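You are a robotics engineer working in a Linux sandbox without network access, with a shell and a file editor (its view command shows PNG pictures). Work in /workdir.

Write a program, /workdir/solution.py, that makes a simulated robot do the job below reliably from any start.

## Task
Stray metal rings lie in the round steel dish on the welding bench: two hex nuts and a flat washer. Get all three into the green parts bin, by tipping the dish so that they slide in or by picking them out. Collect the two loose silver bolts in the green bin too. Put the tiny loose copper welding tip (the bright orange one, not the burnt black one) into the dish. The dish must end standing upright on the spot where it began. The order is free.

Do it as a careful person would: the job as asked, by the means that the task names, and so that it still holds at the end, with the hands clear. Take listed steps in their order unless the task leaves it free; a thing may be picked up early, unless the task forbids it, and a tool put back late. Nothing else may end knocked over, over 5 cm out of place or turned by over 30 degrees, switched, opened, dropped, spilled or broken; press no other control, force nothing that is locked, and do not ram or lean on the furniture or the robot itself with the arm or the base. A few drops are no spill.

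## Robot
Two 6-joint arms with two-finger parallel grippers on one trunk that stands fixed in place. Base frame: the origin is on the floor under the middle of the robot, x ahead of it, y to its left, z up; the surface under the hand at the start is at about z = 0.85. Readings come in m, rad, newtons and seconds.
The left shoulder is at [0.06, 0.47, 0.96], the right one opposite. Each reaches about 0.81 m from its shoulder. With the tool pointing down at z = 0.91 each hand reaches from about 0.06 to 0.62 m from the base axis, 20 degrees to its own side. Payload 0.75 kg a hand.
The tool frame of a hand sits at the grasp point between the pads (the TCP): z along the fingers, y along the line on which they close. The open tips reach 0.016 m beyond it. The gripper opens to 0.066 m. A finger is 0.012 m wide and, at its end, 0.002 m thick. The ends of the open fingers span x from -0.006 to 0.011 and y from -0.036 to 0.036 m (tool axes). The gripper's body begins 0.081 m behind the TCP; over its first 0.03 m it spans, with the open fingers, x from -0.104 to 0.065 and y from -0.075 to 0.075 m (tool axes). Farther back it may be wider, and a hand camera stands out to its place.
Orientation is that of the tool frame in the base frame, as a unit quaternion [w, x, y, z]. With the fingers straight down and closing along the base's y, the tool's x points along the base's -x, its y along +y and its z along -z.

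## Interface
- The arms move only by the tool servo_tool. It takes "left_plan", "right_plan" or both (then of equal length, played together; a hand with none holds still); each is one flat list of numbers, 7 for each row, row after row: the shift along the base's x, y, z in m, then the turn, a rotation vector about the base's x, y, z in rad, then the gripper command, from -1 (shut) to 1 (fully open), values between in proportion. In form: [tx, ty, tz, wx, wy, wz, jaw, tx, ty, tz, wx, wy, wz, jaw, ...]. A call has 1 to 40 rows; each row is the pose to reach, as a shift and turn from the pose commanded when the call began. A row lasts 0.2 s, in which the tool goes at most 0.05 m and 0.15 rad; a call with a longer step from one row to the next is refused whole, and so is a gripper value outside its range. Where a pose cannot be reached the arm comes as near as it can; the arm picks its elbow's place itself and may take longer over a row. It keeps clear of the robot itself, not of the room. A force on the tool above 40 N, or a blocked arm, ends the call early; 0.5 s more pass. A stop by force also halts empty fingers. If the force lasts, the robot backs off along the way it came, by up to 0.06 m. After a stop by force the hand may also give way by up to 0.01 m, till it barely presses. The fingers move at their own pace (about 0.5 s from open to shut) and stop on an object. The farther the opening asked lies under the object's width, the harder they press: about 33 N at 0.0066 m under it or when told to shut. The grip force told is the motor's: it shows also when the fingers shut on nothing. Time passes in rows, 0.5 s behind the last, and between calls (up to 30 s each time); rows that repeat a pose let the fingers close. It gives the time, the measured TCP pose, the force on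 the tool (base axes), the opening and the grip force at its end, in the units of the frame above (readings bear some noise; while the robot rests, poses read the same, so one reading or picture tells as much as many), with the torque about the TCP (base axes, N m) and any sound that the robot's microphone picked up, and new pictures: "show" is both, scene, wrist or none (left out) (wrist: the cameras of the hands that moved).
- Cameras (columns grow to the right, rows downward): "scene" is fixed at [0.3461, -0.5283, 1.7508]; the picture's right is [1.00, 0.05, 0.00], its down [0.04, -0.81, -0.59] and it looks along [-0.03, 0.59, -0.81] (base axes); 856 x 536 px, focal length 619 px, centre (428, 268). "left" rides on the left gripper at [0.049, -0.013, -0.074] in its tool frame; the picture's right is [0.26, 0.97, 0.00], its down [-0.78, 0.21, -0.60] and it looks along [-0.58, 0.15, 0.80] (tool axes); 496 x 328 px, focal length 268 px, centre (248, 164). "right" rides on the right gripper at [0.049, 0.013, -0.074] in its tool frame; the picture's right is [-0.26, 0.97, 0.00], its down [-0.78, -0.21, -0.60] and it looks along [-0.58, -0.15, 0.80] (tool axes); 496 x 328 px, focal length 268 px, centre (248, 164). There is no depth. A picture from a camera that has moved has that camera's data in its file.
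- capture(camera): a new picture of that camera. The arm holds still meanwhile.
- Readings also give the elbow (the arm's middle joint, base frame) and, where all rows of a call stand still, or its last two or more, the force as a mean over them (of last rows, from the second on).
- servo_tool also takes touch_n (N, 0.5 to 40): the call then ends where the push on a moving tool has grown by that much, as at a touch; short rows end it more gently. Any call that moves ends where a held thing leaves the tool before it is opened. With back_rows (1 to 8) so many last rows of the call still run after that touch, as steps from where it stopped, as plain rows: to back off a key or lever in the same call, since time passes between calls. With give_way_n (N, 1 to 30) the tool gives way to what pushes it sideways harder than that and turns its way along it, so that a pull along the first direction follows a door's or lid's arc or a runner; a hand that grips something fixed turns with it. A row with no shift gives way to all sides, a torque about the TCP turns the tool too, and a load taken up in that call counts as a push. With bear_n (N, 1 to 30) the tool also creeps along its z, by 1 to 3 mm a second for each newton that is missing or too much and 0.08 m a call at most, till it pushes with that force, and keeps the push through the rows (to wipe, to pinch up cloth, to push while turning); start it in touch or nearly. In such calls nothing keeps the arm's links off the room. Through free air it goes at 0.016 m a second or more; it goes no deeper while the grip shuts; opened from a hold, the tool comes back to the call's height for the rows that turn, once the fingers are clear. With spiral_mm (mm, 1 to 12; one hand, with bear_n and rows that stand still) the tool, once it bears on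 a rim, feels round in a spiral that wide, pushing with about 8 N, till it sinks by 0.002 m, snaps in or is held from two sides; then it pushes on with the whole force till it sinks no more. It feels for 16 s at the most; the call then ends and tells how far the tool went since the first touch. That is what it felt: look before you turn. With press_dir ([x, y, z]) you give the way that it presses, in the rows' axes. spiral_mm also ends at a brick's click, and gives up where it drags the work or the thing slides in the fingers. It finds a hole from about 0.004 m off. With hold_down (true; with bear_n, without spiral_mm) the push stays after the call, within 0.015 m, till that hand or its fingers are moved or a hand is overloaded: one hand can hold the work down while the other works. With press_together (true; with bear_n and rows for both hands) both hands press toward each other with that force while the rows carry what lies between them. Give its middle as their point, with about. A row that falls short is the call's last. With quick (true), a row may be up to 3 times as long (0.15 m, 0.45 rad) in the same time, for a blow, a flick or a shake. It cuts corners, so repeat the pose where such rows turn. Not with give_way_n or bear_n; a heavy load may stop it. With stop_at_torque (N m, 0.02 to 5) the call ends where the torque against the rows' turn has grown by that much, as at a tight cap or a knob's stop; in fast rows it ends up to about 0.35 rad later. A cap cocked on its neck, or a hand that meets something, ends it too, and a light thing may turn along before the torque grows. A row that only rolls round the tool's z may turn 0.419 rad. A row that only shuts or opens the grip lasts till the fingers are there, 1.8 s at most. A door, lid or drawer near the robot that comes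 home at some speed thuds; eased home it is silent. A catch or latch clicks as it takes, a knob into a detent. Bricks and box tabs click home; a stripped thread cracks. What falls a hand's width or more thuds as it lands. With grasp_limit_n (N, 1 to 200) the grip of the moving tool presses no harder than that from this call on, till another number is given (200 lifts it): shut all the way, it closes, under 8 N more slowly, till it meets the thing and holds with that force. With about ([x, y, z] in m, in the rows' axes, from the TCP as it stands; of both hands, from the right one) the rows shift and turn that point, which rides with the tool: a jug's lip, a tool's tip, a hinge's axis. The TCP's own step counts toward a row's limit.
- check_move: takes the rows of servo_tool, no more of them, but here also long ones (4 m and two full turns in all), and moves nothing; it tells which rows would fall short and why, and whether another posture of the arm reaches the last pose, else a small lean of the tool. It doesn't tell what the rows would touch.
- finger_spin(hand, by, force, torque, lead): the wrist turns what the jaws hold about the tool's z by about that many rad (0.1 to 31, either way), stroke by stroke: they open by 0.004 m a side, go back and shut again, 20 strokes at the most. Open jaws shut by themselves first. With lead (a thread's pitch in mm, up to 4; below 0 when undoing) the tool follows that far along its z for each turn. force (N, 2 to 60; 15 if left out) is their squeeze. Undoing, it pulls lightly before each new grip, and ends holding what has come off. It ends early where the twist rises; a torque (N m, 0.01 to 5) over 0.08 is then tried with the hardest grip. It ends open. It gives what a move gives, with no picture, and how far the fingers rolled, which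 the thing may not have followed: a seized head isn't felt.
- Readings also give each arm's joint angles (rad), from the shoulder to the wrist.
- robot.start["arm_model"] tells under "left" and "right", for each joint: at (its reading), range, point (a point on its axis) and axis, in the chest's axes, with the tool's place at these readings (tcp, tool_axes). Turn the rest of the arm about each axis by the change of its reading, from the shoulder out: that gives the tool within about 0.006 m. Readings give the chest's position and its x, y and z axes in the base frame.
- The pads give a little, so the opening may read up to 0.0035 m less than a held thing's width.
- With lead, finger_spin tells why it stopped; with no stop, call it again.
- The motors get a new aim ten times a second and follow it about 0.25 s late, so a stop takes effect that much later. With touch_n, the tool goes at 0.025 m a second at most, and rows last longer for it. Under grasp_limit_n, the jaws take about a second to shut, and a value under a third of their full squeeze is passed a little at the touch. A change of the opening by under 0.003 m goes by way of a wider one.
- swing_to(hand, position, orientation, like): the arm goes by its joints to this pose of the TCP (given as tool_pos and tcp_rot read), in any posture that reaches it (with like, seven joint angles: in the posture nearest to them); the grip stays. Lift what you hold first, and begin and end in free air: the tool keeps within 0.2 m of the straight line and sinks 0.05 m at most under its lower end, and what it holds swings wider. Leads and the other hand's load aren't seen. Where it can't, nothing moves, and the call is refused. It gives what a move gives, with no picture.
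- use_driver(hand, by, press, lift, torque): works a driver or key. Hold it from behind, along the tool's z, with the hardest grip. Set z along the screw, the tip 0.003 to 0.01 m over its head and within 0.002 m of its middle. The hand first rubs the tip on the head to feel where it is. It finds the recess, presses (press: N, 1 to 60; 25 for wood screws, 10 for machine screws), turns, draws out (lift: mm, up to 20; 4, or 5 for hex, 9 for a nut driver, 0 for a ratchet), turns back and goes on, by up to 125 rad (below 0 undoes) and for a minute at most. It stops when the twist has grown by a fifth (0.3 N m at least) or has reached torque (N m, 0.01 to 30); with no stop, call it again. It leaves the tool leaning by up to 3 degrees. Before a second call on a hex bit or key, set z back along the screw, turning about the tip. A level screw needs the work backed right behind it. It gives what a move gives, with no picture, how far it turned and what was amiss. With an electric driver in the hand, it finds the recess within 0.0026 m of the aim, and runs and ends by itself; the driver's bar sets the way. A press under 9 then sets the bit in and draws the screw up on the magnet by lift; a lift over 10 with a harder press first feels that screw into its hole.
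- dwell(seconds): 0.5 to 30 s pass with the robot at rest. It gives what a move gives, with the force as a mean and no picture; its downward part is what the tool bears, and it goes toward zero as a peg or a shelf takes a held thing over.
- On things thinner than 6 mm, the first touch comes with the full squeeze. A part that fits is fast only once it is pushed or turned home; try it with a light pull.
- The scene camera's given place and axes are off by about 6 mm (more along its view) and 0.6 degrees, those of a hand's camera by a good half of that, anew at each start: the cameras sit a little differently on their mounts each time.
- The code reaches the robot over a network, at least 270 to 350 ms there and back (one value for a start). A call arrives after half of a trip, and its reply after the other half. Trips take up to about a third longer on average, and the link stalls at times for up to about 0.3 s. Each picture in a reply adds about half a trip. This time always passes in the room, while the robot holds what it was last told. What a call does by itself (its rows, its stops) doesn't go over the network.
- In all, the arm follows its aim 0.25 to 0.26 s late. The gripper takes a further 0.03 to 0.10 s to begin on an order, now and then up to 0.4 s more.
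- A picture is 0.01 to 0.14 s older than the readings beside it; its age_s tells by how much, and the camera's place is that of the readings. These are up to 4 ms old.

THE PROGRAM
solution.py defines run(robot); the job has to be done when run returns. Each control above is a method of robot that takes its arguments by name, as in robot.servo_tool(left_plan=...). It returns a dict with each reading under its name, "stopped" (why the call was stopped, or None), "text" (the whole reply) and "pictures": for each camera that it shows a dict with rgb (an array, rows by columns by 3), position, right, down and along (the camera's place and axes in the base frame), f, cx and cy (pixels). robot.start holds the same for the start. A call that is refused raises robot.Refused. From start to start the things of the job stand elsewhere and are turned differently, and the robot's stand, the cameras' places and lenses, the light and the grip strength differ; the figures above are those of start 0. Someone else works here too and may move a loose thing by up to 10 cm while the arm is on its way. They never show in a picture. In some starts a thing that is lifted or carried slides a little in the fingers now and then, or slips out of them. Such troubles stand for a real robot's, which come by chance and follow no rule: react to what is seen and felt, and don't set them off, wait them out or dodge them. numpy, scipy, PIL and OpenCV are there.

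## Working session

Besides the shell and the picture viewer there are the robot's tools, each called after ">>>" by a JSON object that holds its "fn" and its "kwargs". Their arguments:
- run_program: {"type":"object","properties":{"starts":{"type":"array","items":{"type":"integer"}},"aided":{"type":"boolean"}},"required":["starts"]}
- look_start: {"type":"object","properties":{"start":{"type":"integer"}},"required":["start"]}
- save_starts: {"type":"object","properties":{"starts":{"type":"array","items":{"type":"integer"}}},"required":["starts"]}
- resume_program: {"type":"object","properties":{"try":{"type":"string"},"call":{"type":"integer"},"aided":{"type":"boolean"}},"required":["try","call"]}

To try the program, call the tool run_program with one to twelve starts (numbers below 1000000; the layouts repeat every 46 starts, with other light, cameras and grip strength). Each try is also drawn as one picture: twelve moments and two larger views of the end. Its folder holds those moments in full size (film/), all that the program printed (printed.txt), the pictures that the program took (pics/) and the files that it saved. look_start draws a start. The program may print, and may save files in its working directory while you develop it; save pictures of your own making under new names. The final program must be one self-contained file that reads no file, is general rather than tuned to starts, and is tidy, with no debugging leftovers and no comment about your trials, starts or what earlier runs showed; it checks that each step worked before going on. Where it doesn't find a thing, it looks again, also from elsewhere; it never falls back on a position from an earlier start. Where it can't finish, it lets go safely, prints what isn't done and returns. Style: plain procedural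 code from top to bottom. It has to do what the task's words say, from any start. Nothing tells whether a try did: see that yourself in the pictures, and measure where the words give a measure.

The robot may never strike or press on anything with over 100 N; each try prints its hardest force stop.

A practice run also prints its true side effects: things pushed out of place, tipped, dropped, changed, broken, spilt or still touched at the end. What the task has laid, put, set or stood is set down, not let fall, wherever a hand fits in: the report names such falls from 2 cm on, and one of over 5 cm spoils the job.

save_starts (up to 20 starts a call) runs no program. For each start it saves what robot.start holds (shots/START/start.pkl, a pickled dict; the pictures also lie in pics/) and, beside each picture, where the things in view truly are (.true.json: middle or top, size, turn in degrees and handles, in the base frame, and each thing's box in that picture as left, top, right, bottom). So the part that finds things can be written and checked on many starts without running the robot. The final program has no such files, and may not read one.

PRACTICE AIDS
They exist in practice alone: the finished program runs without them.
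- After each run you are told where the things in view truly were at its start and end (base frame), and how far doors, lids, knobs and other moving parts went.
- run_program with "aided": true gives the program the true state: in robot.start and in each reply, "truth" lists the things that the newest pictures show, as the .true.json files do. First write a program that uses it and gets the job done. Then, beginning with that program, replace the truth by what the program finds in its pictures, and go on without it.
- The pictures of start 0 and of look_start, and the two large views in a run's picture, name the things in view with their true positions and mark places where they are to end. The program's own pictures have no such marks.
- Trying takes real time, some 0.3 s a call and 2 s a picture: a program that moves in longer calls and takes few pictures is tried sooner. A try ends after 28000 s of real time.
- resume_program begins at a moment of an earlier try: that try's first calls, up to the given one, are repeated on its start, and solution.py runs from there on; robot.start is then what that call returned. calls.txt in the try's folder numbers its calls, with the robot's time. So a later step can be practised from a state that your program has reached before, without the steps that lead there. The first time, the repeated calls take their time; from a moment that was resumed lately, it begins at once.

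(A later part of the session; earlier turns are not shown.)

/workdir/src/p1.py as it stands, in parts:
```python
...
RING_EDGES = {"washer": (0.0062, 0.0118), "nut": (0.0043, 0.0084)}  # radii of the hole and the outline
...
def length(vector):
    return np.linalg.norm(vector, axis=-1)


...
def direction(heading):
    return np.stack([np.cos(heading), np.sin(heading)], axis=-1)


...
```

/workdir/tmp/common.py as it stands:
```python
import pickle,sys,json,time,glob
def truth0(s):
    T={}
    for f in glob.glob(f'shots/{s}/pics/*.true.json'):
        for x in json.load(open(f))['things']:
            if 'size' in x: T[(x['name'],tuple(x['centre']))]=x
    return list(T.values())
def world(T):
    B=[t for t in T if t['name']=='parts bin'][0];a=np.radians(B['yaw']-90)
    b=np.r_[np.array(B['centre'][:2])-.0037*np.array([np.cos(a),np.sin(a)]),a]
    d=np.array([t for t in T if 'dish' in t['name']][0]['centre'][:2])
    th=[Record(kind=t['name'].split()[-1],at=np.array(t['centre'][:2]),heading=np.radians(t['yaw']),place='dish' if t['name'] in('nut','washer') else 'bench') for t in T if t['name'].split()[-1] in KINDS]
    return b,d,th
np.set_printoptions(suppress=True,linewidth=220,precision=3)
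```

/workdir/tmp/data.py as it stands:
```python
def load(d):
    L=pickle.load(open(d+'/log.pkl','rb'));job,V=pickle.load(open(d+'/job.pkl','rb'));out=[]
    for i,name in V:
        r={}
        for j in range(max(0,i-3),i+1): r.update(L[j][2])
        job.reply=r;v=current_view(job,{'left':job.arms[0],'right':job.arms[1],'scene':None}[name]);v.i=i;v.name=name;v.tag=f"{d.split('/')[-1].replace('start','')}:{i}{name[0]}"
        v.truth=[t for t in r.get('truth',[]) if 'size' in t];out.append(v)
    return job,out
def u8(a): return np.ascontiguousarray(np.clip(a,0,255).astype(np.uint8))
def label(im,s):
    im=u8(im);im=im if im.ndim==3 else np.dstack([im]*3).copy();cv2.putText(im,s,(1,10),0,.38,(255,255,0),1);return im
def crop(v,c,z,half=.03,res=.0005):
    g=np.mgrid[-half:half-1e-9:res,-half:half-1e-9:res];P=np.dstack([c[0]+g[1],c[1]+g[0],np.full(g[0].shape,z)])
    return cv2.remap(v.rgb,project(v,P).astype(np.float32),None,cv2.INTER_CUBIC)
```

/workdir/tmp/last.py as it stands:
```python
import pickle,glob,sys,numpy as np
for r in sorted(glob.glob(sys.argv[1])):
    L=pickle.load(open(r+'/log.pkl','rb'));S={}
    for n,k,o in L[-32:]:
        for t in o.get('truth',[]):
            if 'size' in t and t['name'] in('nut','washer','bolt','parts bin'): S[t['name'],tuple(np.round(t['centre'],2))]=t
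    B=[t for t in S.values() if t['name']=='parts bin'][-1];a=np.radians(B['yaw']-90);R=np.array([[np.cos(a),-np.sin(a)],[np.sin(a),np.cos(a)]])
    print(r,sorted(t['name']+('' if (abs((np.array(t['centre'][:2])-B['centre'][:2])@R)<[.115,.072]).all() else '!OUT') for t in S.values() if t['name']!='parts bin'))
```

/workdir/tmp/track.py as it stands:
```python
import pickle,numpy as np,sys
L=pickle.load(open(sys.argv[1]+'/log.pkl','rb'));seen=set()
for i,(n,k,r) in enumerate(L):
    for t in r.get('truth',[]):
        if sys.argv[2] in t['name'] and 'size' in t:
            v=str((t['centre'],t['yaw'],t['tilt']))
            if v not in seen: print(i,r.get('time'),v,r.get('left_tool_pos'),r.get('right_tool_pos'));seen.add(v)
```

>>> {"fn": "run_program", "kwargs": {"starts": [138,139,140,141,142,143,144,145,146,147,148,149], "aided": true}}

```text
start 138: the program ran to its end; ended at 905 s after 423 calls; force stops 0; side effects: none; picture: runs/028_start138/film.png
truly, at the start (base frame, m): washer middle [0.37, -0.159, 0.865], turned -90.0 degrees; parts bin middle [0.474, 0.058, 0.912], turned 157.0 degrees; nut middle [0.394, -0.199, 0.868], turned -90.0 degrees; nut middle [0.346, -0.199, 0.868], turned -90.0 degrees; bolt middle [0.389, 0.299, 0.859], turned -105.0 degrees; bolt middle [0.457, 0.319, 0.859], turned -35.0 degrees; new contact tip middle [0.57, -0.234, 0.853], turned -127.0 degrees; steel parts dish middle [0.37, -0.179, 0.871], turned -90.0 degrees
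truly, at the end (base frame, m): washer middle [0.517, 0.044, 0.855], turned 1.0 degrees; parts bin middle [0.474, 0.058, 0.912], turned 157.0 degrees; nut middle [0.517, 0.043, 0.861], turned -91.0 degrees; nut middle [0.509, 0.106, 0.858], turned -156.0 degrees; bolt middle [0.474, 0.058, 0.863], turned -18.0 degrees; bolt middle [0.504, 0.077, 0.863], turned 162.0 degrees; new contact tip middle [0.369, -0.179, 0.867], turned 8.0 degrees; steel parts dish middle [0.368, -0.178, 0.871], turned -88.0 degrees; vice handle middle [0.217, 0.73, 0.928], turned to 0.0 degrees (shut 0.0, open 8640.0); vice jaw middle [0.392, 0.73, 0.912], slid to 0.0 (shut 0.0, open 0.096)
truly, parts that move: vice handle turns from 0 (shut) to 8640 (open) degrees: 0 at the start, 0 to 0 on the way, 0 at the end; vice jaw slides from 0 (shut) to 96 (open) mm: 0 at the start, 0 to 0 on the way, 0 at the end

start 139: the program ran to its end; ended at 1012 s after 459 calls; force stops 0; side effects: none; picture: runs/028_start139/film.png
truly, at the start (base frame, m): washer middle [0.42, -0.138, 0.865], turned -90.0 degrees; parts bin middle [0.532, 0.118, 0.912], turned 106.0 degrees; nut middle [0.444, -0.178, 0.868], turned -90.0 degrees; nut middle [0.396, -0.178, 0.868], turned -90.0 degrees; bolt middle [0.332, 0.18, 0.859], turned 67.0 degrees; bolt middle [0.472, 0.332, 0.859], turned -8.0 degrees; new contact tip middle [0.616, -0.091, 0.853], turned 96.0 degrees; steel parts dish middle [0.42, -0.158, 0.871], turned -90.0 degrees
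truly, at the end (base frame, m): washer middle [0.538, 0.077, 0.855], turned -56.0 degrees; parts bin middle [0.533, 0.118, 0.912], turned 106.0 degrees; nut middle [0.523, 0.135, 0.858], turned 45.0 degrees; nut middle [0.587, 0.08, 0.858], turned 158.0 degrees; bolt middle [0.589, 0.15, 0.86], turned 117.0 degrees; bolt middle [0.563, 0.105, 0.863], turned 100.0 degrees; new contact tip middle [0.425, -0.151, 0.867], turned 39.0 degrees; steel parts dish middle [0.421, -0.157, 0.871], turned -90.0 degrees; vice handle middle [0.267, 0.83, 0.928], turned to 0.0 degrees (shut 0.0, open 8640.0)
truly, parts that move: vice handle turns from 0 (shut) to 8640 (open) degrees: 0 at the start, 0 to 0 on the way, 0 at the end; vice jaw slides from 0 (shut) to 96 (open) mm: 0 at the start, 0 to 0 on the way, 0 at the end
Trying again: the bolt is not seen where it was
Trying again: the bolt is not seen where it was

start 140: the program ran to its end; ended at 747 s after 342 calls; force stops 0; side effects: none; picture: runs/028_start140/film.png
truly, at the start (base frame, m): washer middle [0.37, -0.179, 0.865], turned -90.0 degrees; parts bin middle [0.42, 0.031, 0.912], turned 32.0 degrees; nut middle [0.394, -0.219, 0.868], turned -90.0 degrees; nut middle [0.346, -0.219, 0.868], turned -90.0 degrees; bolt middle [0.244, 0.219, 0.859], turned 18.0 degrees; bolt middle [0.315, 0.323, 0.859], turned -69.0 degrees; new contact tip middle [0.617, -0.122, 0.853], turned 113.0 degrees; steel parts dish middle [0.37, -0.199, 0.871], turned -90.0 degrees
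truly, at the end (base frame, m): washer middle [0.482, 0.004, 0.855], turned 36.0 degrees; parts bin middle [0.42, 0.029, 0.912], turned 32.0 degrees; nut middle [0.469, 0.047, 0.858], turned 149.0 degrees; nut middle [0.491, -0.007, 0.86], turned -82.0 degrees; bolt middle [0.477, 0.006, 0.862], turned 46.0 degrees; bolt middle [0.41, 0.025, 0.862], turned 37.0 degrees; new contact tip middle [0.379, -0.201, 0.867], turned 37.0 degrees; steel parts dish middle [0.373, -0.199, 0.871], turned -91.0 degrees; vice handle middle [0.217, 0.78, 0.928], turned to 0.0 degrees (shut 0.0, open 8640.0); vice jaw middle [0.392, 0.78, 0.912], slid to 0.0 (shut 0.0, open 0.096)
truly, parts that move: vice handle turns from 0 (shut) to 8640 (open) degrees: 0 at the start, 0 to 0 on the way, 0 at the end; vice jaw slides from 0 (shut) to 96 (open) mm: 0 at the start, 0 to 0 on the way, 0 at the end; turntable speed dial turns from 0 (shut) to 180 (open) degrees: 90 at the start, 90 to 90 on the way, 90 at the end
Trying again: the bolt is not seen where it was

start 141: the program ran to its end; ended at 1174 s after 482 calls; force stops 0; side effects: none; picture: runs/028_start141/film.png
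truly, at the start (base frame, m): washer middle [0.465, -0.18, 0.865], turned -90.0 degrees; parts bin middle [0.387, 0.002, 0.912], turned 104.0 degrees; nut middle [0.489, -0.22, 0.868], turned -90.0 degrees; nut middle [0.441, -0.22, 0.868], turned -90.0 degrees; bolt middle [0.466, 0.234, 0.859], turned -53.0 degrees; bolt middle [0.403, 0.309, 0.859], turned -103.0 degrees; new contact tip middle [0.592, -0.12, 0.853], turned -24.0 degrees; steel parts dish middle [0.465, -0.2, 0.871], turned -90.0 degrees
truly, at the end (base frame, m): washer middle [0.393, -0.009, 0.855], turned -72.0 degrees; parts bin middle [0.385, 0.001, 0.912], turned 104.0 degrees; nut middle [0.412, 0.057, 0.858], turned -139.0 degrees; nut middle [0.379, 0.027, 0.858], turned -15.0 degrees; bolt middle [0.442, -0.009, 0.861], turned 104.0 degrees; bolt middle [0.403, -0.015, 0.863], turned -77.0 degrees; new contact tip middle [0.474, -0.186, 0.867], turned 28.0 degrees; steel parts dish middle [0.467, -0.201, 0.871], turned -90.0 degrees
truly, parts that move: torch trigger slides from 0 (shut) to 4 (open) mm: -0 at the start, -0 to -0 on the way, -0 at the end; vice handle turns from 0 (shut) to 8640 (open) degrees: 0 at the start, 0 to 0 on the way, 0 at the end; vice jaw slides from 0 (shut) to 96 (open) mm: 0 at the start, 0 to 0 on the way, 0 at the end

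start 142: the program ran to its end; ended at 752 s after 370 calls; force stops 0; side effects: none; picture: runs/028_start142/film.png
truly, at the start (base frame, m): washer middle [0.37, -0.012, 0.865], turned -90.0 degrees; parts bin middle [0.416, 0.183, 0.912], turned -69.0 degrees; nut middle [0.394, -0.052, 0.868], turned -90.0 degrees; nut middle [0.346, -0.052, 0.868], turned -90.0 degrees; bolt middle [0.395, 0.395, 0.859], turned -85.0 degrees; bolt middle [0.318, 0.477, 0.859], turned -6.0 degrees; new contact tip middle [0.608, 0.041, 0.853], turned 16.0 degrees; steel parts dish middle [0.37, -0.032, 0.871], turned -90.0 degrees
truly, at the end (base frame, m): washer middle [0.413, 0.158, 0.855], turned -54.0 degrees; parts bin middle [0.416, 0.183, 0.912], turned -69.0 degrees; nut middle [0.395, 0.207, 0.858], turned 49.0 degrees; nut middle [0.426, 0.138, 0.858], turned -44.0 degrees; bolt middle [0.359, 0.142, 0.863], turned 106.0 degrees; bolt middle [0.451, 0.176, 0.863], turned -70.0 degrees; new contact tip middle [0.391, -0.037, 0.867], turned -42.0 degrees; steel parts dish middle [0.371, -0.033, 0.871], turned -90.0 degrees
truly, parts that move: vice handle turns from 0 (shut) to 8640 (open) degrees: 0 at the start, 0 to 0 on the way, 0 at the end; vice jaw slides from 0 (shut) to 96 (open) mm: 0 at the start, 0 to 0 on the way, 0 at the end; torch trigger slides from 0 (shut) to 4 (open) mm: -0 at the start, -0 to -0 on the way, -0 at the end; turntable speed dial turns from 0 (shut) to 180 (open) degrees: 90 at the start, 90 to 90 on the way, 90 at the end
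Trying again: the fingers missed the tip

start 143: the program ran to its end; ended at 695 s after 337 calls; force stops 0; side effects: none; picture: runs/028_start143/film.png
truly, at the start (base frame, m): washer middle [0.412, -0.18, 0.865], turned -90.0 degrees; parts bin middle [0.422, -0.028, 0.912], turned 89.0 degrees; nut middle [0.436, -0.22, 0.868], turned -90.0 degrees; nut middle [0.388, -0.22, 0.868], turned -90.0 degrees; bolt middle [0.268, 0.105, 0.859], turned 53.0 degrees; bolt middle [0.488, 0.225, 0.859], turned 129.0 degrees; new contact tip middle [0.648, -0.257, 0.853], turned 124.0 degrees; steel parts dish middle [0.412, -0.2, 0.871], turned -90.0 degrees; vice handle middle [0.217, 0.83, 0.928], turned to 0.0 degrees (shut 0.0, open 8640.0); vice jaw middle [0.391, 0.83, 0.912], slid to 0.0 (shut 0.0, open 0.096)
truly, at the end (base frame, m): parts bin middle [0.422, -0.028, 0.912], turned 89.0 degrees; bolt middle [0.464, -0.011, 0.86], turned 109.0 degrees; new contact tip middle [0.416, -0.195, 0.867], turned -97.0 degrees; steel parts dish middle [0.412, -0.2, 0.871], turned -89.0 degrees; vice handle middle [0.217, 0.83, 0.928], turned to 0.0 degrees (shut 0.0, open 8640.0); vice jaw middle [0.391, 0.83, 0.912], slid to 0.0 (shut 0.0, open 0.096)
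truly, parts that move: vice handle turns from 0 (shut) to 8640 (open) degrees: 0 at the start, 0 to 0 on the way, 0 at the end; vice jaw slides from 0 (shut) to 96 (open) mm: 0 at the start, 0 to 0 on the way, 0 at the end; torch trigger slides from 0 (shut) to 4 (open) mm: -0 at the start, -0 to -0 on the way, -0 at the end; turntable speed dial turns from 0 (shut) to 180 (open) degrees: 90 at the start, 90 to 90 on the way, 90 at the end
Trying again: the nut has been moved
Trying again: the bolt is not seen where it was

start 144: the program ran to its end; ended at 688 s after 317 calls; force stops 0; side effects: none; picture: runs/028_start144/film.png
truly, at the start (base frame, m): washer middle [0.42, -0.197, 0.865], turned -90.0 degrees; parts bin middle [0.393, 0.01, 0.912], turned -163.0 degrees; nut middle [0.444, -0.237, 0.868], turned -90.0 degrees; nut middle [0.396, -0.237, 0.868], turned -90.0 degrees; bolt middle [0.376, 0.248, 0.859], turned 122.0 degrees; bolt middle [0.538, 0.104, 0.859], turned 131.0 degrees; new contact tip middle [0.635, -0.234, 0.853], turned 91.0 degrees; steel parts dish middle [0.42, -0.217, 0.871], turned -90.0 degrees
truly, at the end (base frame, m): washer middle [0.432, 0.028, 0.855], turned 23.0 degrees; parts bin middle [0.393, 0.01, 0.912], turned -163.0 degrees; nut middle [0.428, 0.076, 0.858], turned 137.0 degrees; nut middle [0.377, 0.012, 0.858], turned -123.0 degrees; bolt middle [0.399, 0.043, 0.863], turned 16.0 degrees; bolt middle [0.353, 0.068, 0.863], turned -168.0 degrees; new contact tip middle [0.421, -0.221, 0.867], turned 63.0 degrees; steel parts dish middle [0.422, -0.217, 0.871], turned -91.0 degrees; vice handle middle [0.267, 0.88, 0.928], turned to 0.0 degrees (shut 0.0, open 8640.0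)
truly, parts that move: vice handle turns from 0 (shut) to 8640 (open) degrees: 0 at the start, 0 to 0 on the way, 0 at the end; torch trigger slides from 0 (shut) to 4 (open) mm: -0 at the start, -0 to -0 on the way, -0 at the end

start 145: the program ran to its end; ended at 681 s after 323 calls; force stops 0; side effects: none; picture: runs/028_start145/film.png
truly, at the start (base frame, m): washer middle [0.37, -0.075, 0.865], turned -90.0 degrees; parts bin middle [0.406, 0.167, 0.912], turned 4.0 degrees; nut middle [0.394, -0.115, 0.868], turned -90.0 degrees; nut middle [0.346, -0.115, 0.868], turned -90.0 degrees; bolt middle [0.304, 0.376, 0.859], turned -83.0 degrees; bolt middle [0.54, 0.254, 0.859], turned 125.0 degrees; new contact tip middle [0.474, -0.143, 0.853], turned -78.0 degrees; steel parts dish middle [0.37, -0.095, 0.871], turned -90.0 degrees
truly, at the end (base frame, m): washer middle [0.448, 0.157, 0.855], turned -13.0 degrees; parts bin middle [0.406, 0.167, 0.912], turned 4.0 degrees; nut middle [0.419, 0.145, 0.858], turned 4.0 degrees; bolt middle [0.394, 0.175, 0.863], turned 3.0 degrees; bolt middle [0.449, 0.175, 0.864], turned -86.0 degrees; new contact tip middle [0.37, -0.089, 0.867], turned -87.0 degrees; steel parts dish middle [0.369, -0.096, 0.871], turned -90.0 degrees
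truly, parts that move: vice jaw slides from 0 (shut) to 96 (open) mm: 0 at the start, 0 to 0 on the way, 0 at the end; vice handle turns from 0 (shut) to 8640 (open) degrees: 0 at the start, 0 to 0 on the way, 0 at the end

start 146: the program ran to its end; ended at 686 s after 308 calls; force stops 0; side effects: none; picture: runs/028_start146/film.png
truly, at the start (base frame, m): washer middle [0.431, -0.13, 0.865], turned -90.0 degrees; parts bin middle [0.362, 0.091, 0.912], turned 102.0 degrees; nut middle [0.455, -0.17, 0.868], turned -90.0 degrees; nut middle [0.407, -0.17, 0.868], turned -90.0 degrees; bolt middle [0.252, 0.238, 0.859], turned -22.0 degrees; bolt middle [0.463, 0.319, 0.859], turned -144.0 degrees; new contact tip middle [0.583, -0.073, 0.853], turned -91.0 degrees; steel parts dish middle [0.431, -0.15, 0.871], turned -90.0 degrees
truly, at the end (base frame, m): washer middle [0.38, 0.146, 0.855], turned 99.0 degrees; parts bin middle [0.362, 0.09, 0.912], turned 102.0 degrees; nut middle [0.361, 0.093, 0.862], turned -20.0 degrees; nut middle [0.384, 0.085, 0.862], turned 98.0 degrees; bolt middle [0.383, 0.09, 0.877], turned 103.0 degrees; bolt middle [0.435, 0.092, 0.863], turned 99.0 degrees; new contact tip middle [0.438, -0.146, 0.867], turned -128.0 degrees; steel parts dish middle [0.436, -0.148, 0.871], turned -91.0 degrees
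truly, parts that move: vice handle turns from 0 (shut) to 8640 (open) degrees: 0 at the start, 0 to 0 on the way, 0 at the end
Trying again: the bolt is not seen where it was

start 147: the program ran to its end; ended at 829 s after 375 calls; force stops 0; side effects: none; picture: runs/028_start147/film.png
truly, at the start (base frame, m): washer middle [0.42, -0.075, 0.865], turned -90.0 degrees; parts bin middle [0.531, 0.142, 0.912], turned 107.0 degrees; nut middle [0.444, -0.115, 0.868], turned -90.0 degrees; nut middle [0.396, -0.115, 0.868], turned -90.0 degrees; bolt middle [0.422, 0.421, 0.859], turned -175.0 degrees; bolt middle [0.384, 0.328, 0.859], turned -77.0 degrees; new contact tip middle [0.616, -0.07, 0.853], turned -174.0 degrees; steel parts dish middle [0.42, -0.095, 0.871], turned -90.0 degrees
truly, at the end (base frame, m): washer middle [0.533, 0.158, 0.855], turned 103.0 degrees; parts bin middle [0.531, 0.142, 0.912], turned 107.0 degrees; nut middle [0.536, 0.105, 0.858], turned 45.0 degrees; nut middle [0.574, 0.108, 0.858], turned -73.0 degrees; bolt middle [0.525, 0.149, 0.864], turned 104.0 degrees; bolt middle [0.566, 0.161, 0.861], turned 105.0 degrees; new contact tip middle [0.425, -0.083, 0.867], turned -125.0 degrees; steel parts dish middle [0.421, -0.095, 0.871], turned -90.0 degrees; vice handle middle [0.267, 0.83, 0.928], turned to 0.0 degrees (shut 0.0, open 8640.0); vice jaw middle [0.441, 0.83, 0.912], slid to 0.0 (shut 0.0, open 0.096)
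truly, parts that move: vice handle turns from 0 (shut) to 8640 (open) degrees: 0 at the start, 0 to 0 on the way, 0 at the end; vice jaw slides from 0 (shut) to 96 (open) mm: 0 at the start, 0 to 0 on the way, 0 at the end
Trying again: the bolt has been moved

start 148: the program ran to its end; ended at 628 s after 323 calls; force stops 0; side effects: none; picture: runs/028_start148/film.png
truly, at the start (base frame, m): washer middle [0.37, -0.245, 0.865], turned -90.0 degrees; parts bin middle [0.315, -0.027, 0.912], turned 27.0 degrees; nut middle [0.394, -0.285, 0.868], turned -90.0 degrees; nut middle [0.346, -0.285, 0.868], turned -90.0 degrees; bolt middle [0.382, 0.173, 0.859], turned -164.0 degrees; bolt middle [0.357, 0.238, 0.859], turned 58.0 degrees; new contact tip middle [0.568, -0.143, 0.853], turned 148.0 degrees; steel parts dish middle [0.37, -0.265, 0.871], turned -90.0 degrees; vice handle middle [0.217, 0.63, 0.928], turned to 0.0 degrees (shut 0.0, open 8640.0); vice jaw middle [0.391, 0.63, 0.912], slid to 0.0 (shut 0.0, open 0.096)
truly, at the end (base frame, m): washer middle [0.333, -0.023, 0.855], turned 27.0 degrees; parts bin middle [0.315, -0.027, 0.912], turned 27.0 degrees; nut middle [0.319, -0.029, 0.86], turned -68.0 degrees; bolt middle [0.312, -0.053, 0.863], turned -153.0 degrees; bolt middle [0.325, 0.003, 0.863], turned -153.0 degrees; new contact tip middle [0.372, -0.266, 0.867], turned -156.0 degrees; steel parts dish middle [0.378, -0.26, 0.871], turned -92.0 degrees; vice handle middle [0.217, 0.63, 0.928], turned to 0.0 degrees (shut 0.0, open 8640.0); vice jaw middle [0.391, 0.63, 0.912], slid to 0.0 (shut 0.0, open 0.096)
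truly, parts that move: vice handle turns from 0 (shut) to 8640 (open) degrees: 0 at the start, 0 to 0 on the way, 0 at the end; vice jaw slides from 0 (shut) to 96 (open) mm: 0 at the start, 0 to 0 on the way, 0 at the end

start 149: the program ran to its end; ended at 960 s after 411 calls; force stops 0; side effects: none; picture: runs/028_start149/film.png
truly, at the start (base frame, m): washer middle [0.37, -0.369, 0.865], turned -90.0 degrees; parts bin middle [0.374, -0.162, 0.912], turned -119.0 degrees; nut middle [0.394, -0.409, 0.868], turned -90.0 degrees; nut middle [0.346, -0.409, 0.868], turned -90.0 degrees; bolt middle [0.327, 0.12, 0.859], turned 23.0 degrees; bolt middle [0.46, 0.164, 0.859], turned -91.0 degrees; new contact tip middle [0.512, -0.304, 0.853], turned 135.0 degrees; steel parts dish middle [0.37, -0.389, 0.871], turned -90.0 degrees; vice jaw middle [0.391, 0.83, 0.912], slid to 0.0 (shut 0.0, open 0.096)
truly, at the end (base frame, m): washer middle [0.365, -0.134, 0.855], turned -159.0 degrees; parts bin middle [0.374, -0.162, 0.912], turned -119.0 degrees; nut middle [0.397, -0.152, 0.858], turned 119.0 degrees; bolt middle [0.386, -0.143, 0.861], turned 56.0 degrees; bolt middle [0.355, -0.138, 0.864], turned 63.0 degrees; new contact tip middle [0.371, -0.391, 0.867], turned -46.0 degrees; steel parts dish middle [0.372, -0.389, 0.871], turned -90.0 degrees
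truly, parts that move: vice jaw slides from 0 (shut) to 96 (open) mm: 0 at the start, 0 to 0 on the way, 0 at the end; torch trigger slides from 0 (shut) to 4 (open) mm: -0 at the start, -0 to -0 on the way, -0 at the end; vice handle turns from 0 (shut) to 8640 (open) degrees: 0 at the start, 0 to 0 on the way, 0 at the end
Trying again: the bolt is not seen where it was
```

```bash
cd /workdir; python tmp/last.py 'runs/028*'; python tmp/rep.py 'runs/028*' | cut -c1-230 | head -60
```

```text
runs/028_start138 ['bolt', 'bolt', 'nut', 'nut', 'washer']
runs/028_start139 ['bolt', 'bolt', 'nut', 'nut', 'washer']
runs/028_start140 ['bolt', 'bolt', 'nut', 'nut', 'washer']
runs/028_start141 ['bolt', 'bolt', 'nut', 'nut', 'washer']
runs/028_start142 ['bolt', 'bolt', 'nut', 'nut', 'washer']
runs/028_start143 ['bolt', 'bolt', 'nut', 'nut', 'washer']
runs/028_start144 ['bolt', 'bolt', 'nut', 'nut', 'washer']
runs/028_start145 ['bolt', 'bolt', 'nut', 'washer']
runs/028_start146 ['bolt', 'bolt', 'nut', 'nut', 'washer']
runs/028_start147 ['bolt', 'bolt', 'nut', 'nut', 'washer']
runs/028_start148 ['bolt', 'bolt', 'nut', 'nut', 'washer']
runs/028_start149 ['bolt', 'bolt', 'nut', 'nut', 'washer']
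== runs/028_start138 calls 424 views 20 plans 9 miss [1.9 3.8 6.4] binchk min 211 worst [234   0] ['[0.91, 1.85]']
  66    truth dish moved [-3.  0.  0.] to [ 0.367 -0.179  0.871]
  414    truth washer moved [  0. -20.   0.] to [0.517 0.044 0.855]
== runs/028_start139 calls 460 views 22 plans 11 miss [1.3 3.  5.5] binchk min 179 worst [218   0] ['[0.85, 1.95]']
  332 SETBACK the bolt is not seen where it was
  354 SETBACK the bolt is not seen where it was
  451    truth nut moved [ 105.  -84. -151.] to [0.587 0.08  0.858]
  451    truth bolt moved [ 231.  -72. -189.] to [0.563 0.105 0.863]
== runs/028_start140 calls 343 views 21 plans 7 miss [1.3 2.2 5.7] binchk min 44 worst [206   3] ['[0.83, 2.04]']
  72    truth dish moved [3. 0. 0.] to [ 0.373 -0.199  0.871]
  211    truth bolt moved [ 53. -42.   0.] to [0.297 0.177 0.859]
  212 SETBACK the bolt is not seen where it was
  330    truth nut moved [-15.  47.  -3.] to [0.469 0.047 0.858]
  330    truth nut moved [ 144.  210. -175.] to [ 0.491 -0.007  0.86 ]
  330    truth bolt moved [ 114. -151. -176.] to [0.41  0.025 0.862]
== runs/028_start141 calls 483 views 47 plans 6 miss [1.6 2.8 4.3] binchk min 101 worst [176   0] ['[0.65, 2.23]']
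== runs/028_start142 calls 371 views 21 plans 7 miss [1.8 3.5 7.3] binchk min 90 worst [210  12] ['[1.01, 2.03]']
  254 PLAN tip [0.6121 0.0415] right [ 34. -54. 2.] -0.002 0.034 0.41 dish [ 0.373 -0.035] [ 46. -37. 8.] 0.004 0.06
  278 SETBACK the fingers missed the tip | TOUCH 0.012 [ 2.9 0.6 -4.4] 7.4 rot [-0.2 -1.4 0. ] GAP tip 0.0
  358    truth nut moved [  53.  155. -147.] to [0.426 0.138 0.858]
  358    truth bolt moved [  44. -333. -145.] to [0.359 0.142 0.863]
== runs/028_start143 calls 338 views 19 plans 8 miss [1.4 2.5 5.5] binchk min 29 worst [169   1] ['[0.8, 1.66]']
  142    truth nut moved [ 0. 26.  0.] to [ 0.436 -0.194  0.868]
  143 SETBACK the nut has been moved
  143    truth nut moved [ 0. 24.  0.] to [ 0.436 -0.17   0.868]
  200 SETBACK the bolt is not seen where it was
  327    truth bolt moved [ 152. -128. -172.] to [ 0.417 -0.021  0.867]
== runs/028_start144 calls 318 views 17 plans 6 miss [1.5 2.7 4.4] binchk min 92 worst [215   0] ['[0.93, 2.07]']
  305    truth nut moved [ -67.  252. -177.] to [0.377 0.012 0.858]
  305    truth bolt moved [  45.  -25. -174.] to [0.399 0.043 0.863]
== runs/028_start145 calls 324 views 17 plans 7 miss [1.7 2.9 5.5] binchk min 173 worst [199   4] ['[0.99, 1.99]']
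  233 SETBACK regrasp
  315    truth nut moved [-25.  30.   0.] to [0.419 0.145 0.858]
== runs/028_start146 calls 309 views 18 plans 7 miss [1.6 3.1 4.6] binchk min 144 worst [216   0] ['[0.86, 2.11]']
  66    truth dish moved [3. 0. 0.] to [ 0.434 -0.15   0.871]
  87 PLAN nut [ 0.411 -0.17 ] right [40. 11. 0.] 0.0 0.033 0.08 bin [0.3831 0.0862] [-80. 10. 18.] 0.025 0.34
  122 PLAN nut [ 0.4585 -0.1715] right [133. 0. 0.] 0.0 0.033 0.05 bin [0.363 0.0901] [-79. 15. 8.] 0.018 0.38
  138    truth dish moved [2. 2. 0.] to [ 0.436 -0.148  0.871]
  172 SETBACK the bolt is not seen where it was
== runs/028_start147 calls 376 views 21 plans 8 miss [2.2 4.2 6.4] binchk min 161 worst [221   0] ['[0.78, 1.7]']
  271    truth bolt moved [-15.  89.   0.] to [0.369 0.417 0.859]
  272 SETBACK the bolt has been moved
  367    truth nut moved [ 165.  190. -161.] to [0.536 0.105 0.858]
== runs/028_start148 calls 324 views 17 plans 6 miss [1.7 2.8 4.2] binchk min 107 worst [234   0] ['[0.81, 2.03]']
  74    truth dish moved [ 4. -1.  0.] to [ 0.374 -0.266  0.871]
  155    truth dish moved [4. 6. 0.] to [ 0.378 -0.26   0.871]
== runs/028_start149 calls 412 views 29 plans 8 miss [1.7 3.3 4.8] binchk min 98 worst [207   0] ['[0.86, 2.12]']
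  302 SETBACK the bolt is not seen where it was
```

```bash
cd /workdir && export OMP_NUM_THREADS=1 && cat tmp/show.py | head -20; python tmp/track.py runs/028_start145 nut | tail -4 | cut -c1-80; grep -E "^\[(25[4-9]|2[67].|28.|29.|30.)\]" runs/028_start142/notes.txt | grep -vE "move|travel" | cut -c1-170 | head -40; python tmp/track.py runs/028_start142 tip | head -6 | cut -c1-130; python tmp/show.py 028_139:329-332 028_139:351-354 028_143:197-200 028_146:169-172 028_149:299-302 028_142:262-278
```

```text
# show.py run:idx ... : hand/scene pictures with truth (green) and detections from notes (magenta)
exec(''.join(open(f).read() for f in('src/p1.py','src/p2.py','src/p3.py','src/p4.py','tmp/common.py','tmp/data.py')))
import re
sys.path.insert(0,'tmp');from mont import mont
ims=[];C={}
for a in sys.argv[1:]:
    d,ii=a.split(':');d='runs/'+d.replace('_','_start')
    if d not in C: C[d]=load(d)
    job,V=C[d];N=open(d+'/notes.txt').read().split('\n');lo,hi=(list(map(int,ii.split('-')))*2)[:2]
    for v in V:
        if lo<=v.i<=hi and (v.arm or lo==hi):
            im=u8(v.rgb)
            for l in N:
                if l.startswith(f'[{v.i}] SEEN'):
                    print(d[5:],l[:200])
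                    for k,pl,at,sc in re.findall(r'(\w+) (bench|dish|bin) \[([^\]]*)\] ([\d.]+)',l):
                        if k in KINDS:
                            p=project(v,middle_of(Record(kind=k,place=pl,at=np.fromstring(at,sep=' ')))).astype(int);cv2.drawMarker(im,tuple(p.tolist()),(255,0,255),0,7);cv2.putText(im,k[0]+sc,tuple((p+[8,-8]).tolist()),0,.4,(255,0,255))
            if not v.arm: im=cv2.resize(im,(496,310),interpolation=cv2.INTER_AREA)
            ims.append(label(im,v.tag))
167 372.7 ([0.444, 0.118, 0.866], -31.0, 20) [0.446, 0.1249, 0.8818] [0.2187, -0
168 374.0 ([0.444, 0.117, 0.865], -31.0, 20) [0.4463, 0.1238, 0.8803] [0.2187, -
169 375.0 ([0.444, 0.117, 0.864], -31.0, 20) [0.4461, 0.1238, 0.88] [0.2187, -0.
170 377.1 ([0.444, 0.115, 0.858], -33.0, 0) [0.4461, 0.1239, 0.8791] [0.2186, -0
[254] SEEN left dish None tip bench [0.612 0.042] 0.93
[254] PLAN tip [0.6121 0.0415] right [ 34. -54.   2.] -0.002 0.034 0.41 dish [ 0.373 -0.035] [ 46. -37.   8.] 0.004 0.06
[260] BINCHECK 126 1
[263] SEEN right dish None tip bench [0.605 0.032] 0.81
[265] SEEN right dish None tip bench [0.598 0.027] 0.87
[267]    creep [-1.2 -0.2  0.4] 0.0 [-16.7, -18.7, 4.3]
[268]    creep [ 1.5 -0.5 -0.5] 1.0 [-12.6, -13.1, 5.5]
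[269]    creep [ 1.9 -0.4 -1.6] 2.0 [-12.6, -13.8, 5.3]
[270]    creep [ 1.9 -0.2 -3.8] 0.0 [-11.4, -14.4, 5.0]
[271]    creep [ 2.4  0.  -3.5] 2.3 [-4.0, -3.8, 4.8]
[272]    creep [ 2.6  0.3 -4.3] 3.5 [-5.2, -5.5, 5.7]
[273]    creep [ 2.8  0.3 -3.6] 6.2 [-4.2, -4.1, 5.8]
[274]    creep [ 2.9  0.6 -4.4] 7.4 [-5.1, -5.1, 8.2]
[274] TOUCH 0.012 [ 2.9  0.6 -4.4] 7.4 rot [-0.2 -1.4  0. ]
[276] SEEN right dish None 
[276] AIM tip False -54.0 -4.4 -2.7 [0. 0.]
[277] GAP tip 0.0
[278] SETBACK the fingers missed the tip
[278] VIEW right [0.6121 0.0415] 0.2 0.1
[283] BINCHECK 142 1
[286] SEEN right dish None 
[286] VIEW left [0.6121 0.0415] 0.2 0.16
[293] BINCHECK 158 3
[296] SEEN left dish [ 0.385  -0.0305] 
[301] SEEN None dish [ 0.3775 -0.0395] tip bench [0.695 0.142] 0.85; washer bin [0.4   0.205] 0.49
[301] VIEW right [ 0.671 -0.205] 0.27999999999999997 0.12
[304] SEEN right dish None 
[304] VIEW left [0.6949 0.1425] 0.2 0.21
[309] BINCHECK 208 3
0 0.0 ([0.608, 0.041, 0.853], 16.0, 0) [0.2799, 0.2183, 1.1621] [0.3005, -0.47, 1.1582]
277 567.9 ([0.689, 0.146, 0.853], -70.0, 0) [0.2207, 0.464, 1.0604] [0.5938, 0.0223, 0.8708]
335 684.6 ([0.688, 0.144, 0.854], -61.0, 1) [0.6822, 0.1635, 0.8695] [0.225, -0.461, 1.0586]
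336 687.9 ([0.658, 0.153, 1.043], -61.0, 2) [0.6521, 0.1721, 1.0578] [0.225, -0.461, 1.0586]
338 692.1 ([0.385, -0.037, 1.045], -42.0, 28) [0.3763, -0.0245, 1.0589] [0.2249, -0.461, 1.0587]
340 693.7 ([0.385, -0.036, 1.045], -42.0, 28) [0.3762, -0.0243, 1.0593] [0.2249, -0.461, 1.0587]
028_start139 [330] SEEN left dish None 
028_start139 [332] SEEN left dish None 
028_start139 [352] SEEN left dish None 
028_start139 [354] SEEN left dish None 
028_start143 [198] SEEN left dish None 
028_start143 [200] SEEN left dish None 
028_start146 [170] SEEN left dish None 
028_start146 [172] SEEN left dish None 
028_start149 [300] SEEN right dish None 
028_start149 [302] SEEN right dish None 
028_start142 [263] SEEN right dish None tip bench [0.605 0.032] 0.81
028_start142 [265] SEEN right dish None tip bench [0.598 0.027] 0.87
028_start142 [276] SEEN right dish None 
```

View /workdir/tmp/v.png

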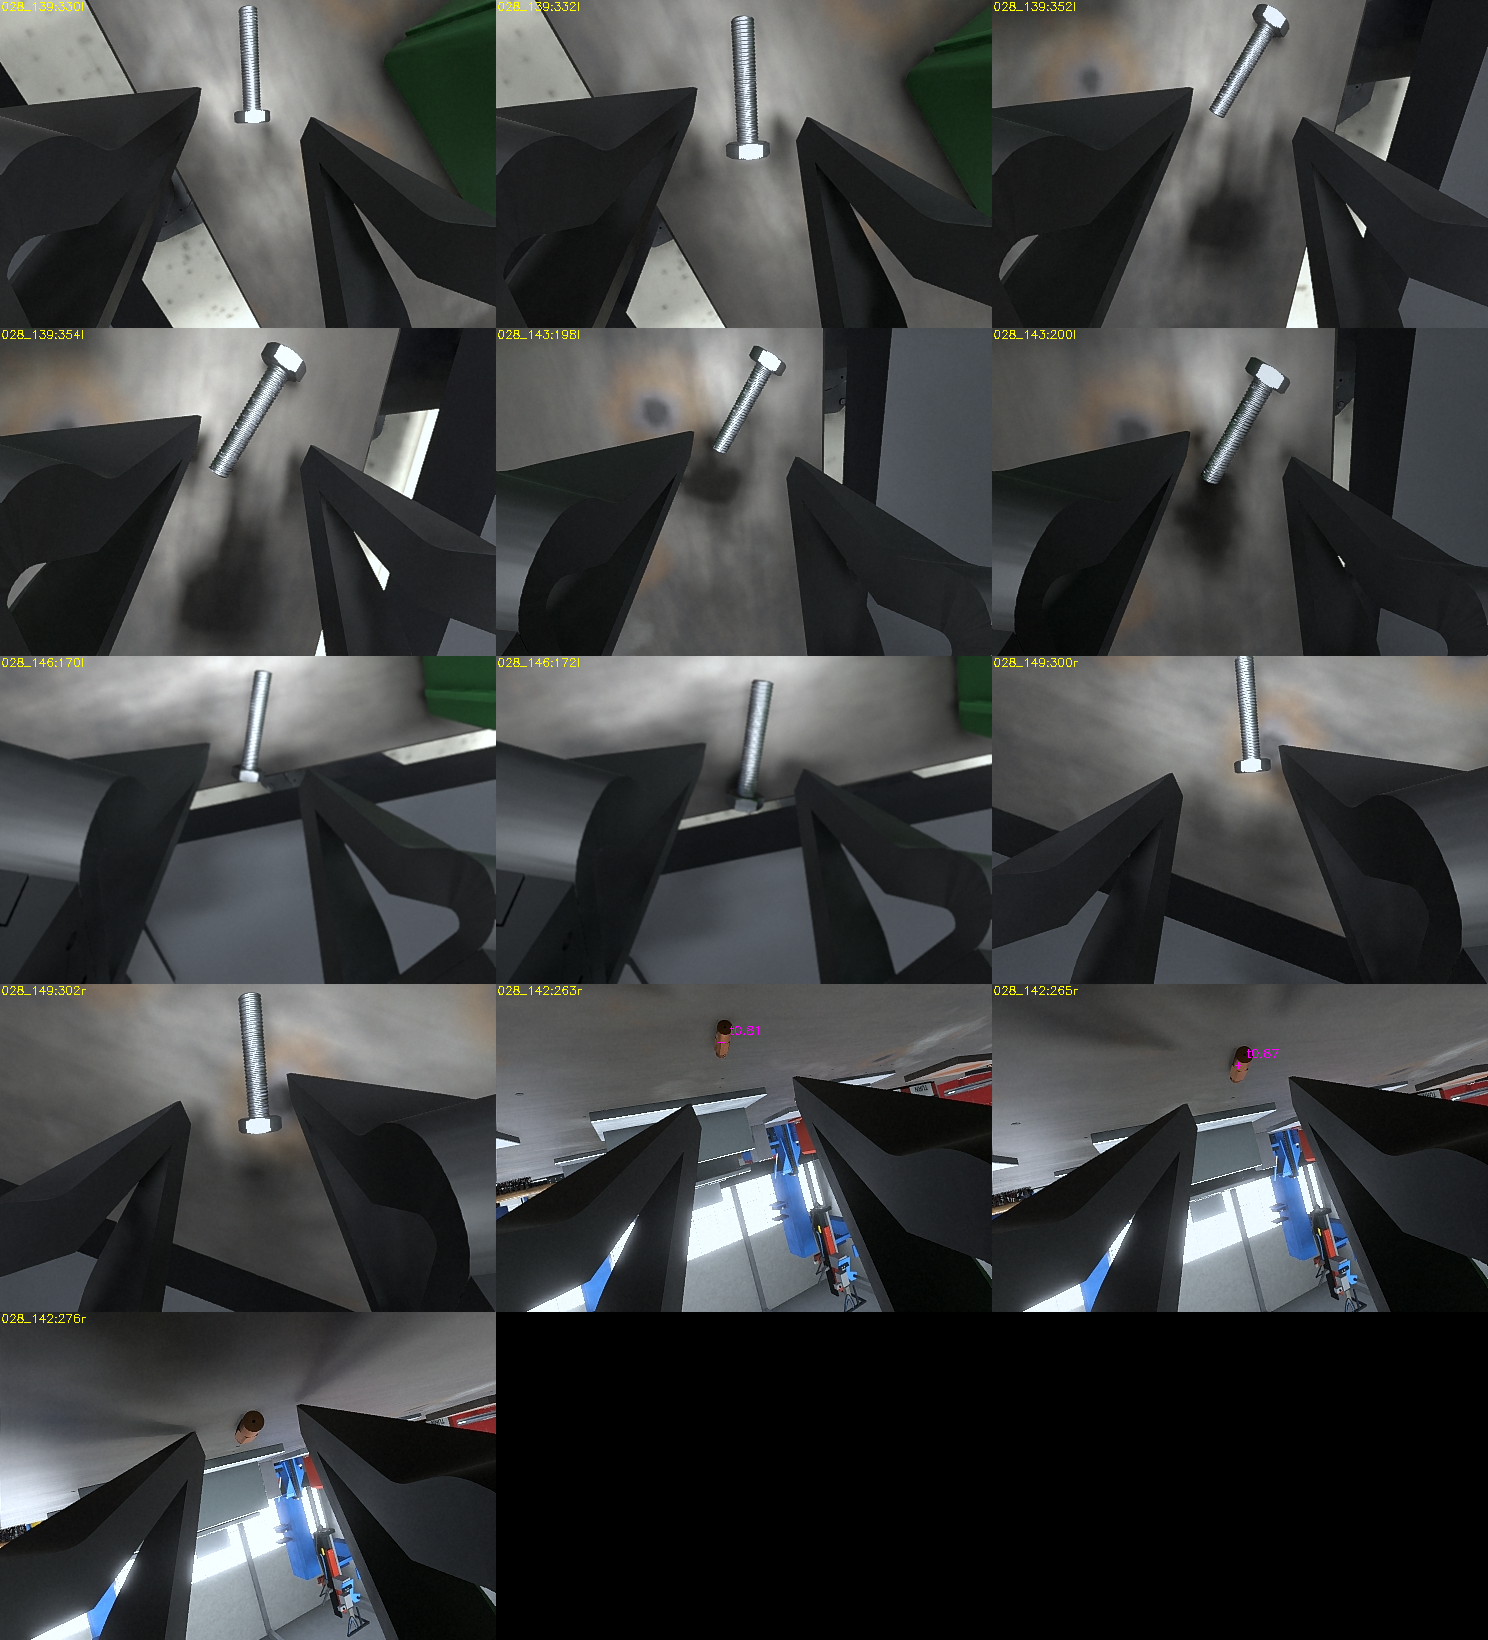

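```bash
cd /workdir && export OMP_NUM_THREADS=1 && cat > tmp/t_graze.py <<'E'
exec(''.join(open(f).read() for f in('src/p1.py','src/p2.py','src/p3.py','src/p4.py','tmp/common.py','tmp/data.py')))
import re
R=[]
for d in sorted(sum((glob.glob(a) for a in sys.argv[1:]),[])):
    job,V=load(d);V={v.i:v for v in V};N=open(d+'/notes.txt').read().split('\n');cur=None;lastseen=None
    for l in N:
        m=re.match(r'\[(\d+)\] PLAN (\w+) \[([^\]]*)\] (\w+) \[([^\]]*)\]',l)
        if m:
            i=int(m[1]);at=np.fromstring(m[3],sep=' ');ang=np.fromstring(m[5],sep=' ');cur=None
            if i not in V: continue
            T=[np.array(t['centre'][:2])+[.004,0] for t in V[i].truth if t['name'].split()[-1]==m[2]]
            if not T: continue
            tr=min(T,key=lambda c:length(c-at));u=direction(np.radians(ang[0]))
            cur=dict(d=d[5:].replace('start',''),i=i,kind=m[2],lean=ang[1],tr=tr,u=u,e=[f"{V[i].name[0]}>{m[4][0]} {(at-tr)@u*1e3:5.1f}"]);R.append(cur);continue
        if cur is None: continue
        m=re.match(r'\[(\d+)\] SEEN (left|right)',l)
        if m:
            S=[np.fromstring(a,sep=' ') for k,pl,a,sc in re.findall(r'(\w+) (bench|dish|bin) \[([^\]]*)\] ([\d.]+)',l) if k==cur['kind']];S=[a for a in S if length(a-cur['tr'])<.03]
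            o=V[int(m[1])].origin;el=np.degrees(np.arctan2(o[2]-.853-.014*(cur['kind'] in RING_EDGES),length(o[:2]-cur['tr'])))
            cur['e'].append(f"{el:3.0f}°:"+(f"{(S[0]-cur['tr'])@cur['u']*1e3:5.1f}" if S else '  -  '))
        if ' AIM ' in l: cur['e'].append('h'+l.split()[5])
        if ' GAP ' in l or 'SETBACK' in l: cur['e'].append(l.split(' ',1)[1][:22]);cur=None
for r in sorted(R,key=lambda r:r['lean']):
    if r['lean']<-24: print(r['d'],r['i'],r['kind'],r['lean'],' | '.join(r['e']))
print(len(R))
E
python tmp/t_graze.py 'runs/017*' 'runs/020*' 'runs/021*' 'runs/028*' runs/026_start106 | cut -c1-170 | head -80
```

```text
026_106 496 tip -54.0 l>r  12.5 |  24°:  7.4 |  19°:  7.3 |  13°:  -   | h-0.4 | GAP tip 0.0057
028_142 254 tip -54.0 l>r   0.4 |  21°:-10.8 |  15°:-19.4 |   6°:  -   | h-4.4 | GAP tip 0.0
020_50 303 tip -52.0 r>r  -3.1 |  23°:-11.3 |  18°:-15.3 |  11°:  -   | h-2.6 | GAP tip 0.0065
021_50 259 tip -52.0 r>r  -3.7 |  23°: -9.4 |  18°:-13.0 |   9°:  -   | h-3.3 | GAP tip 0.0063
028_142 312 tip -49.0 l>l  -0.5 |  26°: -9.8 |  21°:-12.5 |  12°:  -   | h-4.5 | GAP tip 0.0067
017_60 409 tip -45.0 l>r   9.4 |  32°:  5.5 |  26°:  2.1 |  20°: -1.6 | h0.8 |  19°: -3.6 | h0.7 | GAP tip 0.0065
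017_107 187 nut -41.0 r>l   3.3 |  35°: -1.5 | SETBACK regrasp
017_107 327 tip -41.0 r>r  -8.8 |  30°: -9.9 |  27°:-10.9 |  20°: -9.9 | h-1.4 | GAP tip 0.0059
017_61 305 tip -40.0 r>r  -8.6 |  32°:-12.0 |  29°:-13.0 |  21°:-13.0 | h-2.3 | GAP tip 0.0065
028_139 407 tip -38.0 r>r   2.4 |  37°: -1.9 |  33°: -1.0 |  24°: -2.2 | h-4.0 | GAP tip 0.0063
017_47 385 tip -37.0 r>r   4.9 |  35°:  0.0 |  31°: -2.2 |  23°:  1.2 | h-3.9 | GAP tip 0.0057
017_60 342 tip -36.0 r>r   3.7 |  40°:  1.4 |  36°:  3.0 |  28°: -1.5 | h0.8 |  27°:  1.1 | h0.9 | GAP tip 0.0056
026_106 458 tip -36.0 r>r   4.4 |  40°:  4.4 |  38°:  5.4 |  33°:  2.2 | h-0.7 |  31°:  0.3 | h0.3 | GAP tip 0.0
021_94 245 tip -35.0 r>r  -5.8 |  37°:-10.1 |  33°:-11.1 |  24°: -7.0 | h-4.9 |  26°: -9.1 | h-4.1 | GAP tip 0.0058
017_55 180 nut -34.0 r>l   4.0 |  42°: -1.6 |  37°: -2.6 |  31°:  0.3 | h-2.8 | GAP nut 0.0153
028_140 286 tip -34.0 r>r  -5.7 |  36°: -7.2 |  33°: -9.2 |  26°: -8.2 | h-1.1 | GAP tip 0.0059
017_55 321 tip -33.0 r>r  -1.4 |  40°: -6.6 |  35°: -7.6 |  25°: -2.5 | h-5.8 |  27°: -1.6 | h-6.2 | GAP tip 0.006
017_61 135 nut -33.0 r>l   3.8 |  44°: -0.1 |  40°: -0.7 |  33°:  2.7 | h-3.8 | GAP nut 0.0173
020_48 506 tip -33.0 r>r  -5.8 |  40°:-10.1 |  36°:-12.2 |  27°: -9.1 | h-4.8 | GAP tip 0.0061
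028_147 323 tip -33.0 r>r  -2.7 |  40°: -8.7 |  36°: -9.0 |  27°: -5.8 | h-4.8 | GAP tip 0.0065
028_147 184 nut -32.0 r>l   6.1 |  43°: -1.3 |  37°: -1.5 |  31°:  1.6 | h-2.3 | GAP nut 0.0155
021_66 261 tip -31.0 l>l  -6.2 |  43°: -8.2 |  40°: -7.5 |  33°: -6.9 | h-3.0 | GAP tip 0.0058
017_70 355 tip -30.0 r>r  -1.9 |  43°: -5.8 |  40°: -6.8 |  31°: -2.8 | h-6.4 |  33°: -1.8 | h-6.4 | GAP tip 0.0057
028_146 259 tip -30.0 r>r   0.4 |  44°: -1.6 |  40°: -3.6 |  32°: -1.4 | h-2.4 | GAP tip 0.0065
021_68 259 bolt -29.0 l>l  -0.8 |  44°:  0.4 |  42°:  1.4 |  35°:  2.5 | h-3.2 | GAP bolt 0.0084
028_145 137 nut -29.0 r>l  -0.9 |  44°: -7.7 |  40°: -8.6 |  32°: -7.7 | h-3.4 | GAP nut 0.0175
020_54 295 tip -28.0 r>r  -1.2 |  45°: -2.2 |  42°: -3.2 |  35°: -1.0 | h-2.4 | GAP tip 0.0059
017_67 148 nut -27.0 r>l   0.8 |  47°: -4.9 |  43°: -5.7 |  35°: -2.1 | h-4.6 | GAP nut 0.0175
021_77 286 tip -27.0 r>r  -2.6 |  47°: -5.0 |  43°: -6.0 |  34°: -3.0 | h-5.8 | GAP tip 0.0064
020_57 232 bolt -26.0 l>r  -3.8 |  46°:  0.6 |  44°:  1.5 |  37°: -1.6 | h-6.0 | GAP bolt 0.0084
028_140 244 bolt -26.0 l>l  -1.6 |  47°: -5.2 |  43°: -3.4 |  36°: -4.4 | h-3.0 | GAP bolt 0.0085
017_81 293 tip -25.0 l>r   1.8 |  50°:  1.4 |  46°: -0.0 |  41°: -1.6 | h-0.8 | GAP tip 0.0066
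021_68 346 tip -25.0 r>r  -0.2 |  46°: -0.8 |  44°:  0.2 |  37°:  0.2 | h-1.6 | GAP tip 0.0059
028_149 310 bolt -25.0 l>r  -2.8 |  49°:  5.2 |  48°:  4.8 |  44°:  5.2 | h-2.9 | GAP bolt 0.0084
349
```

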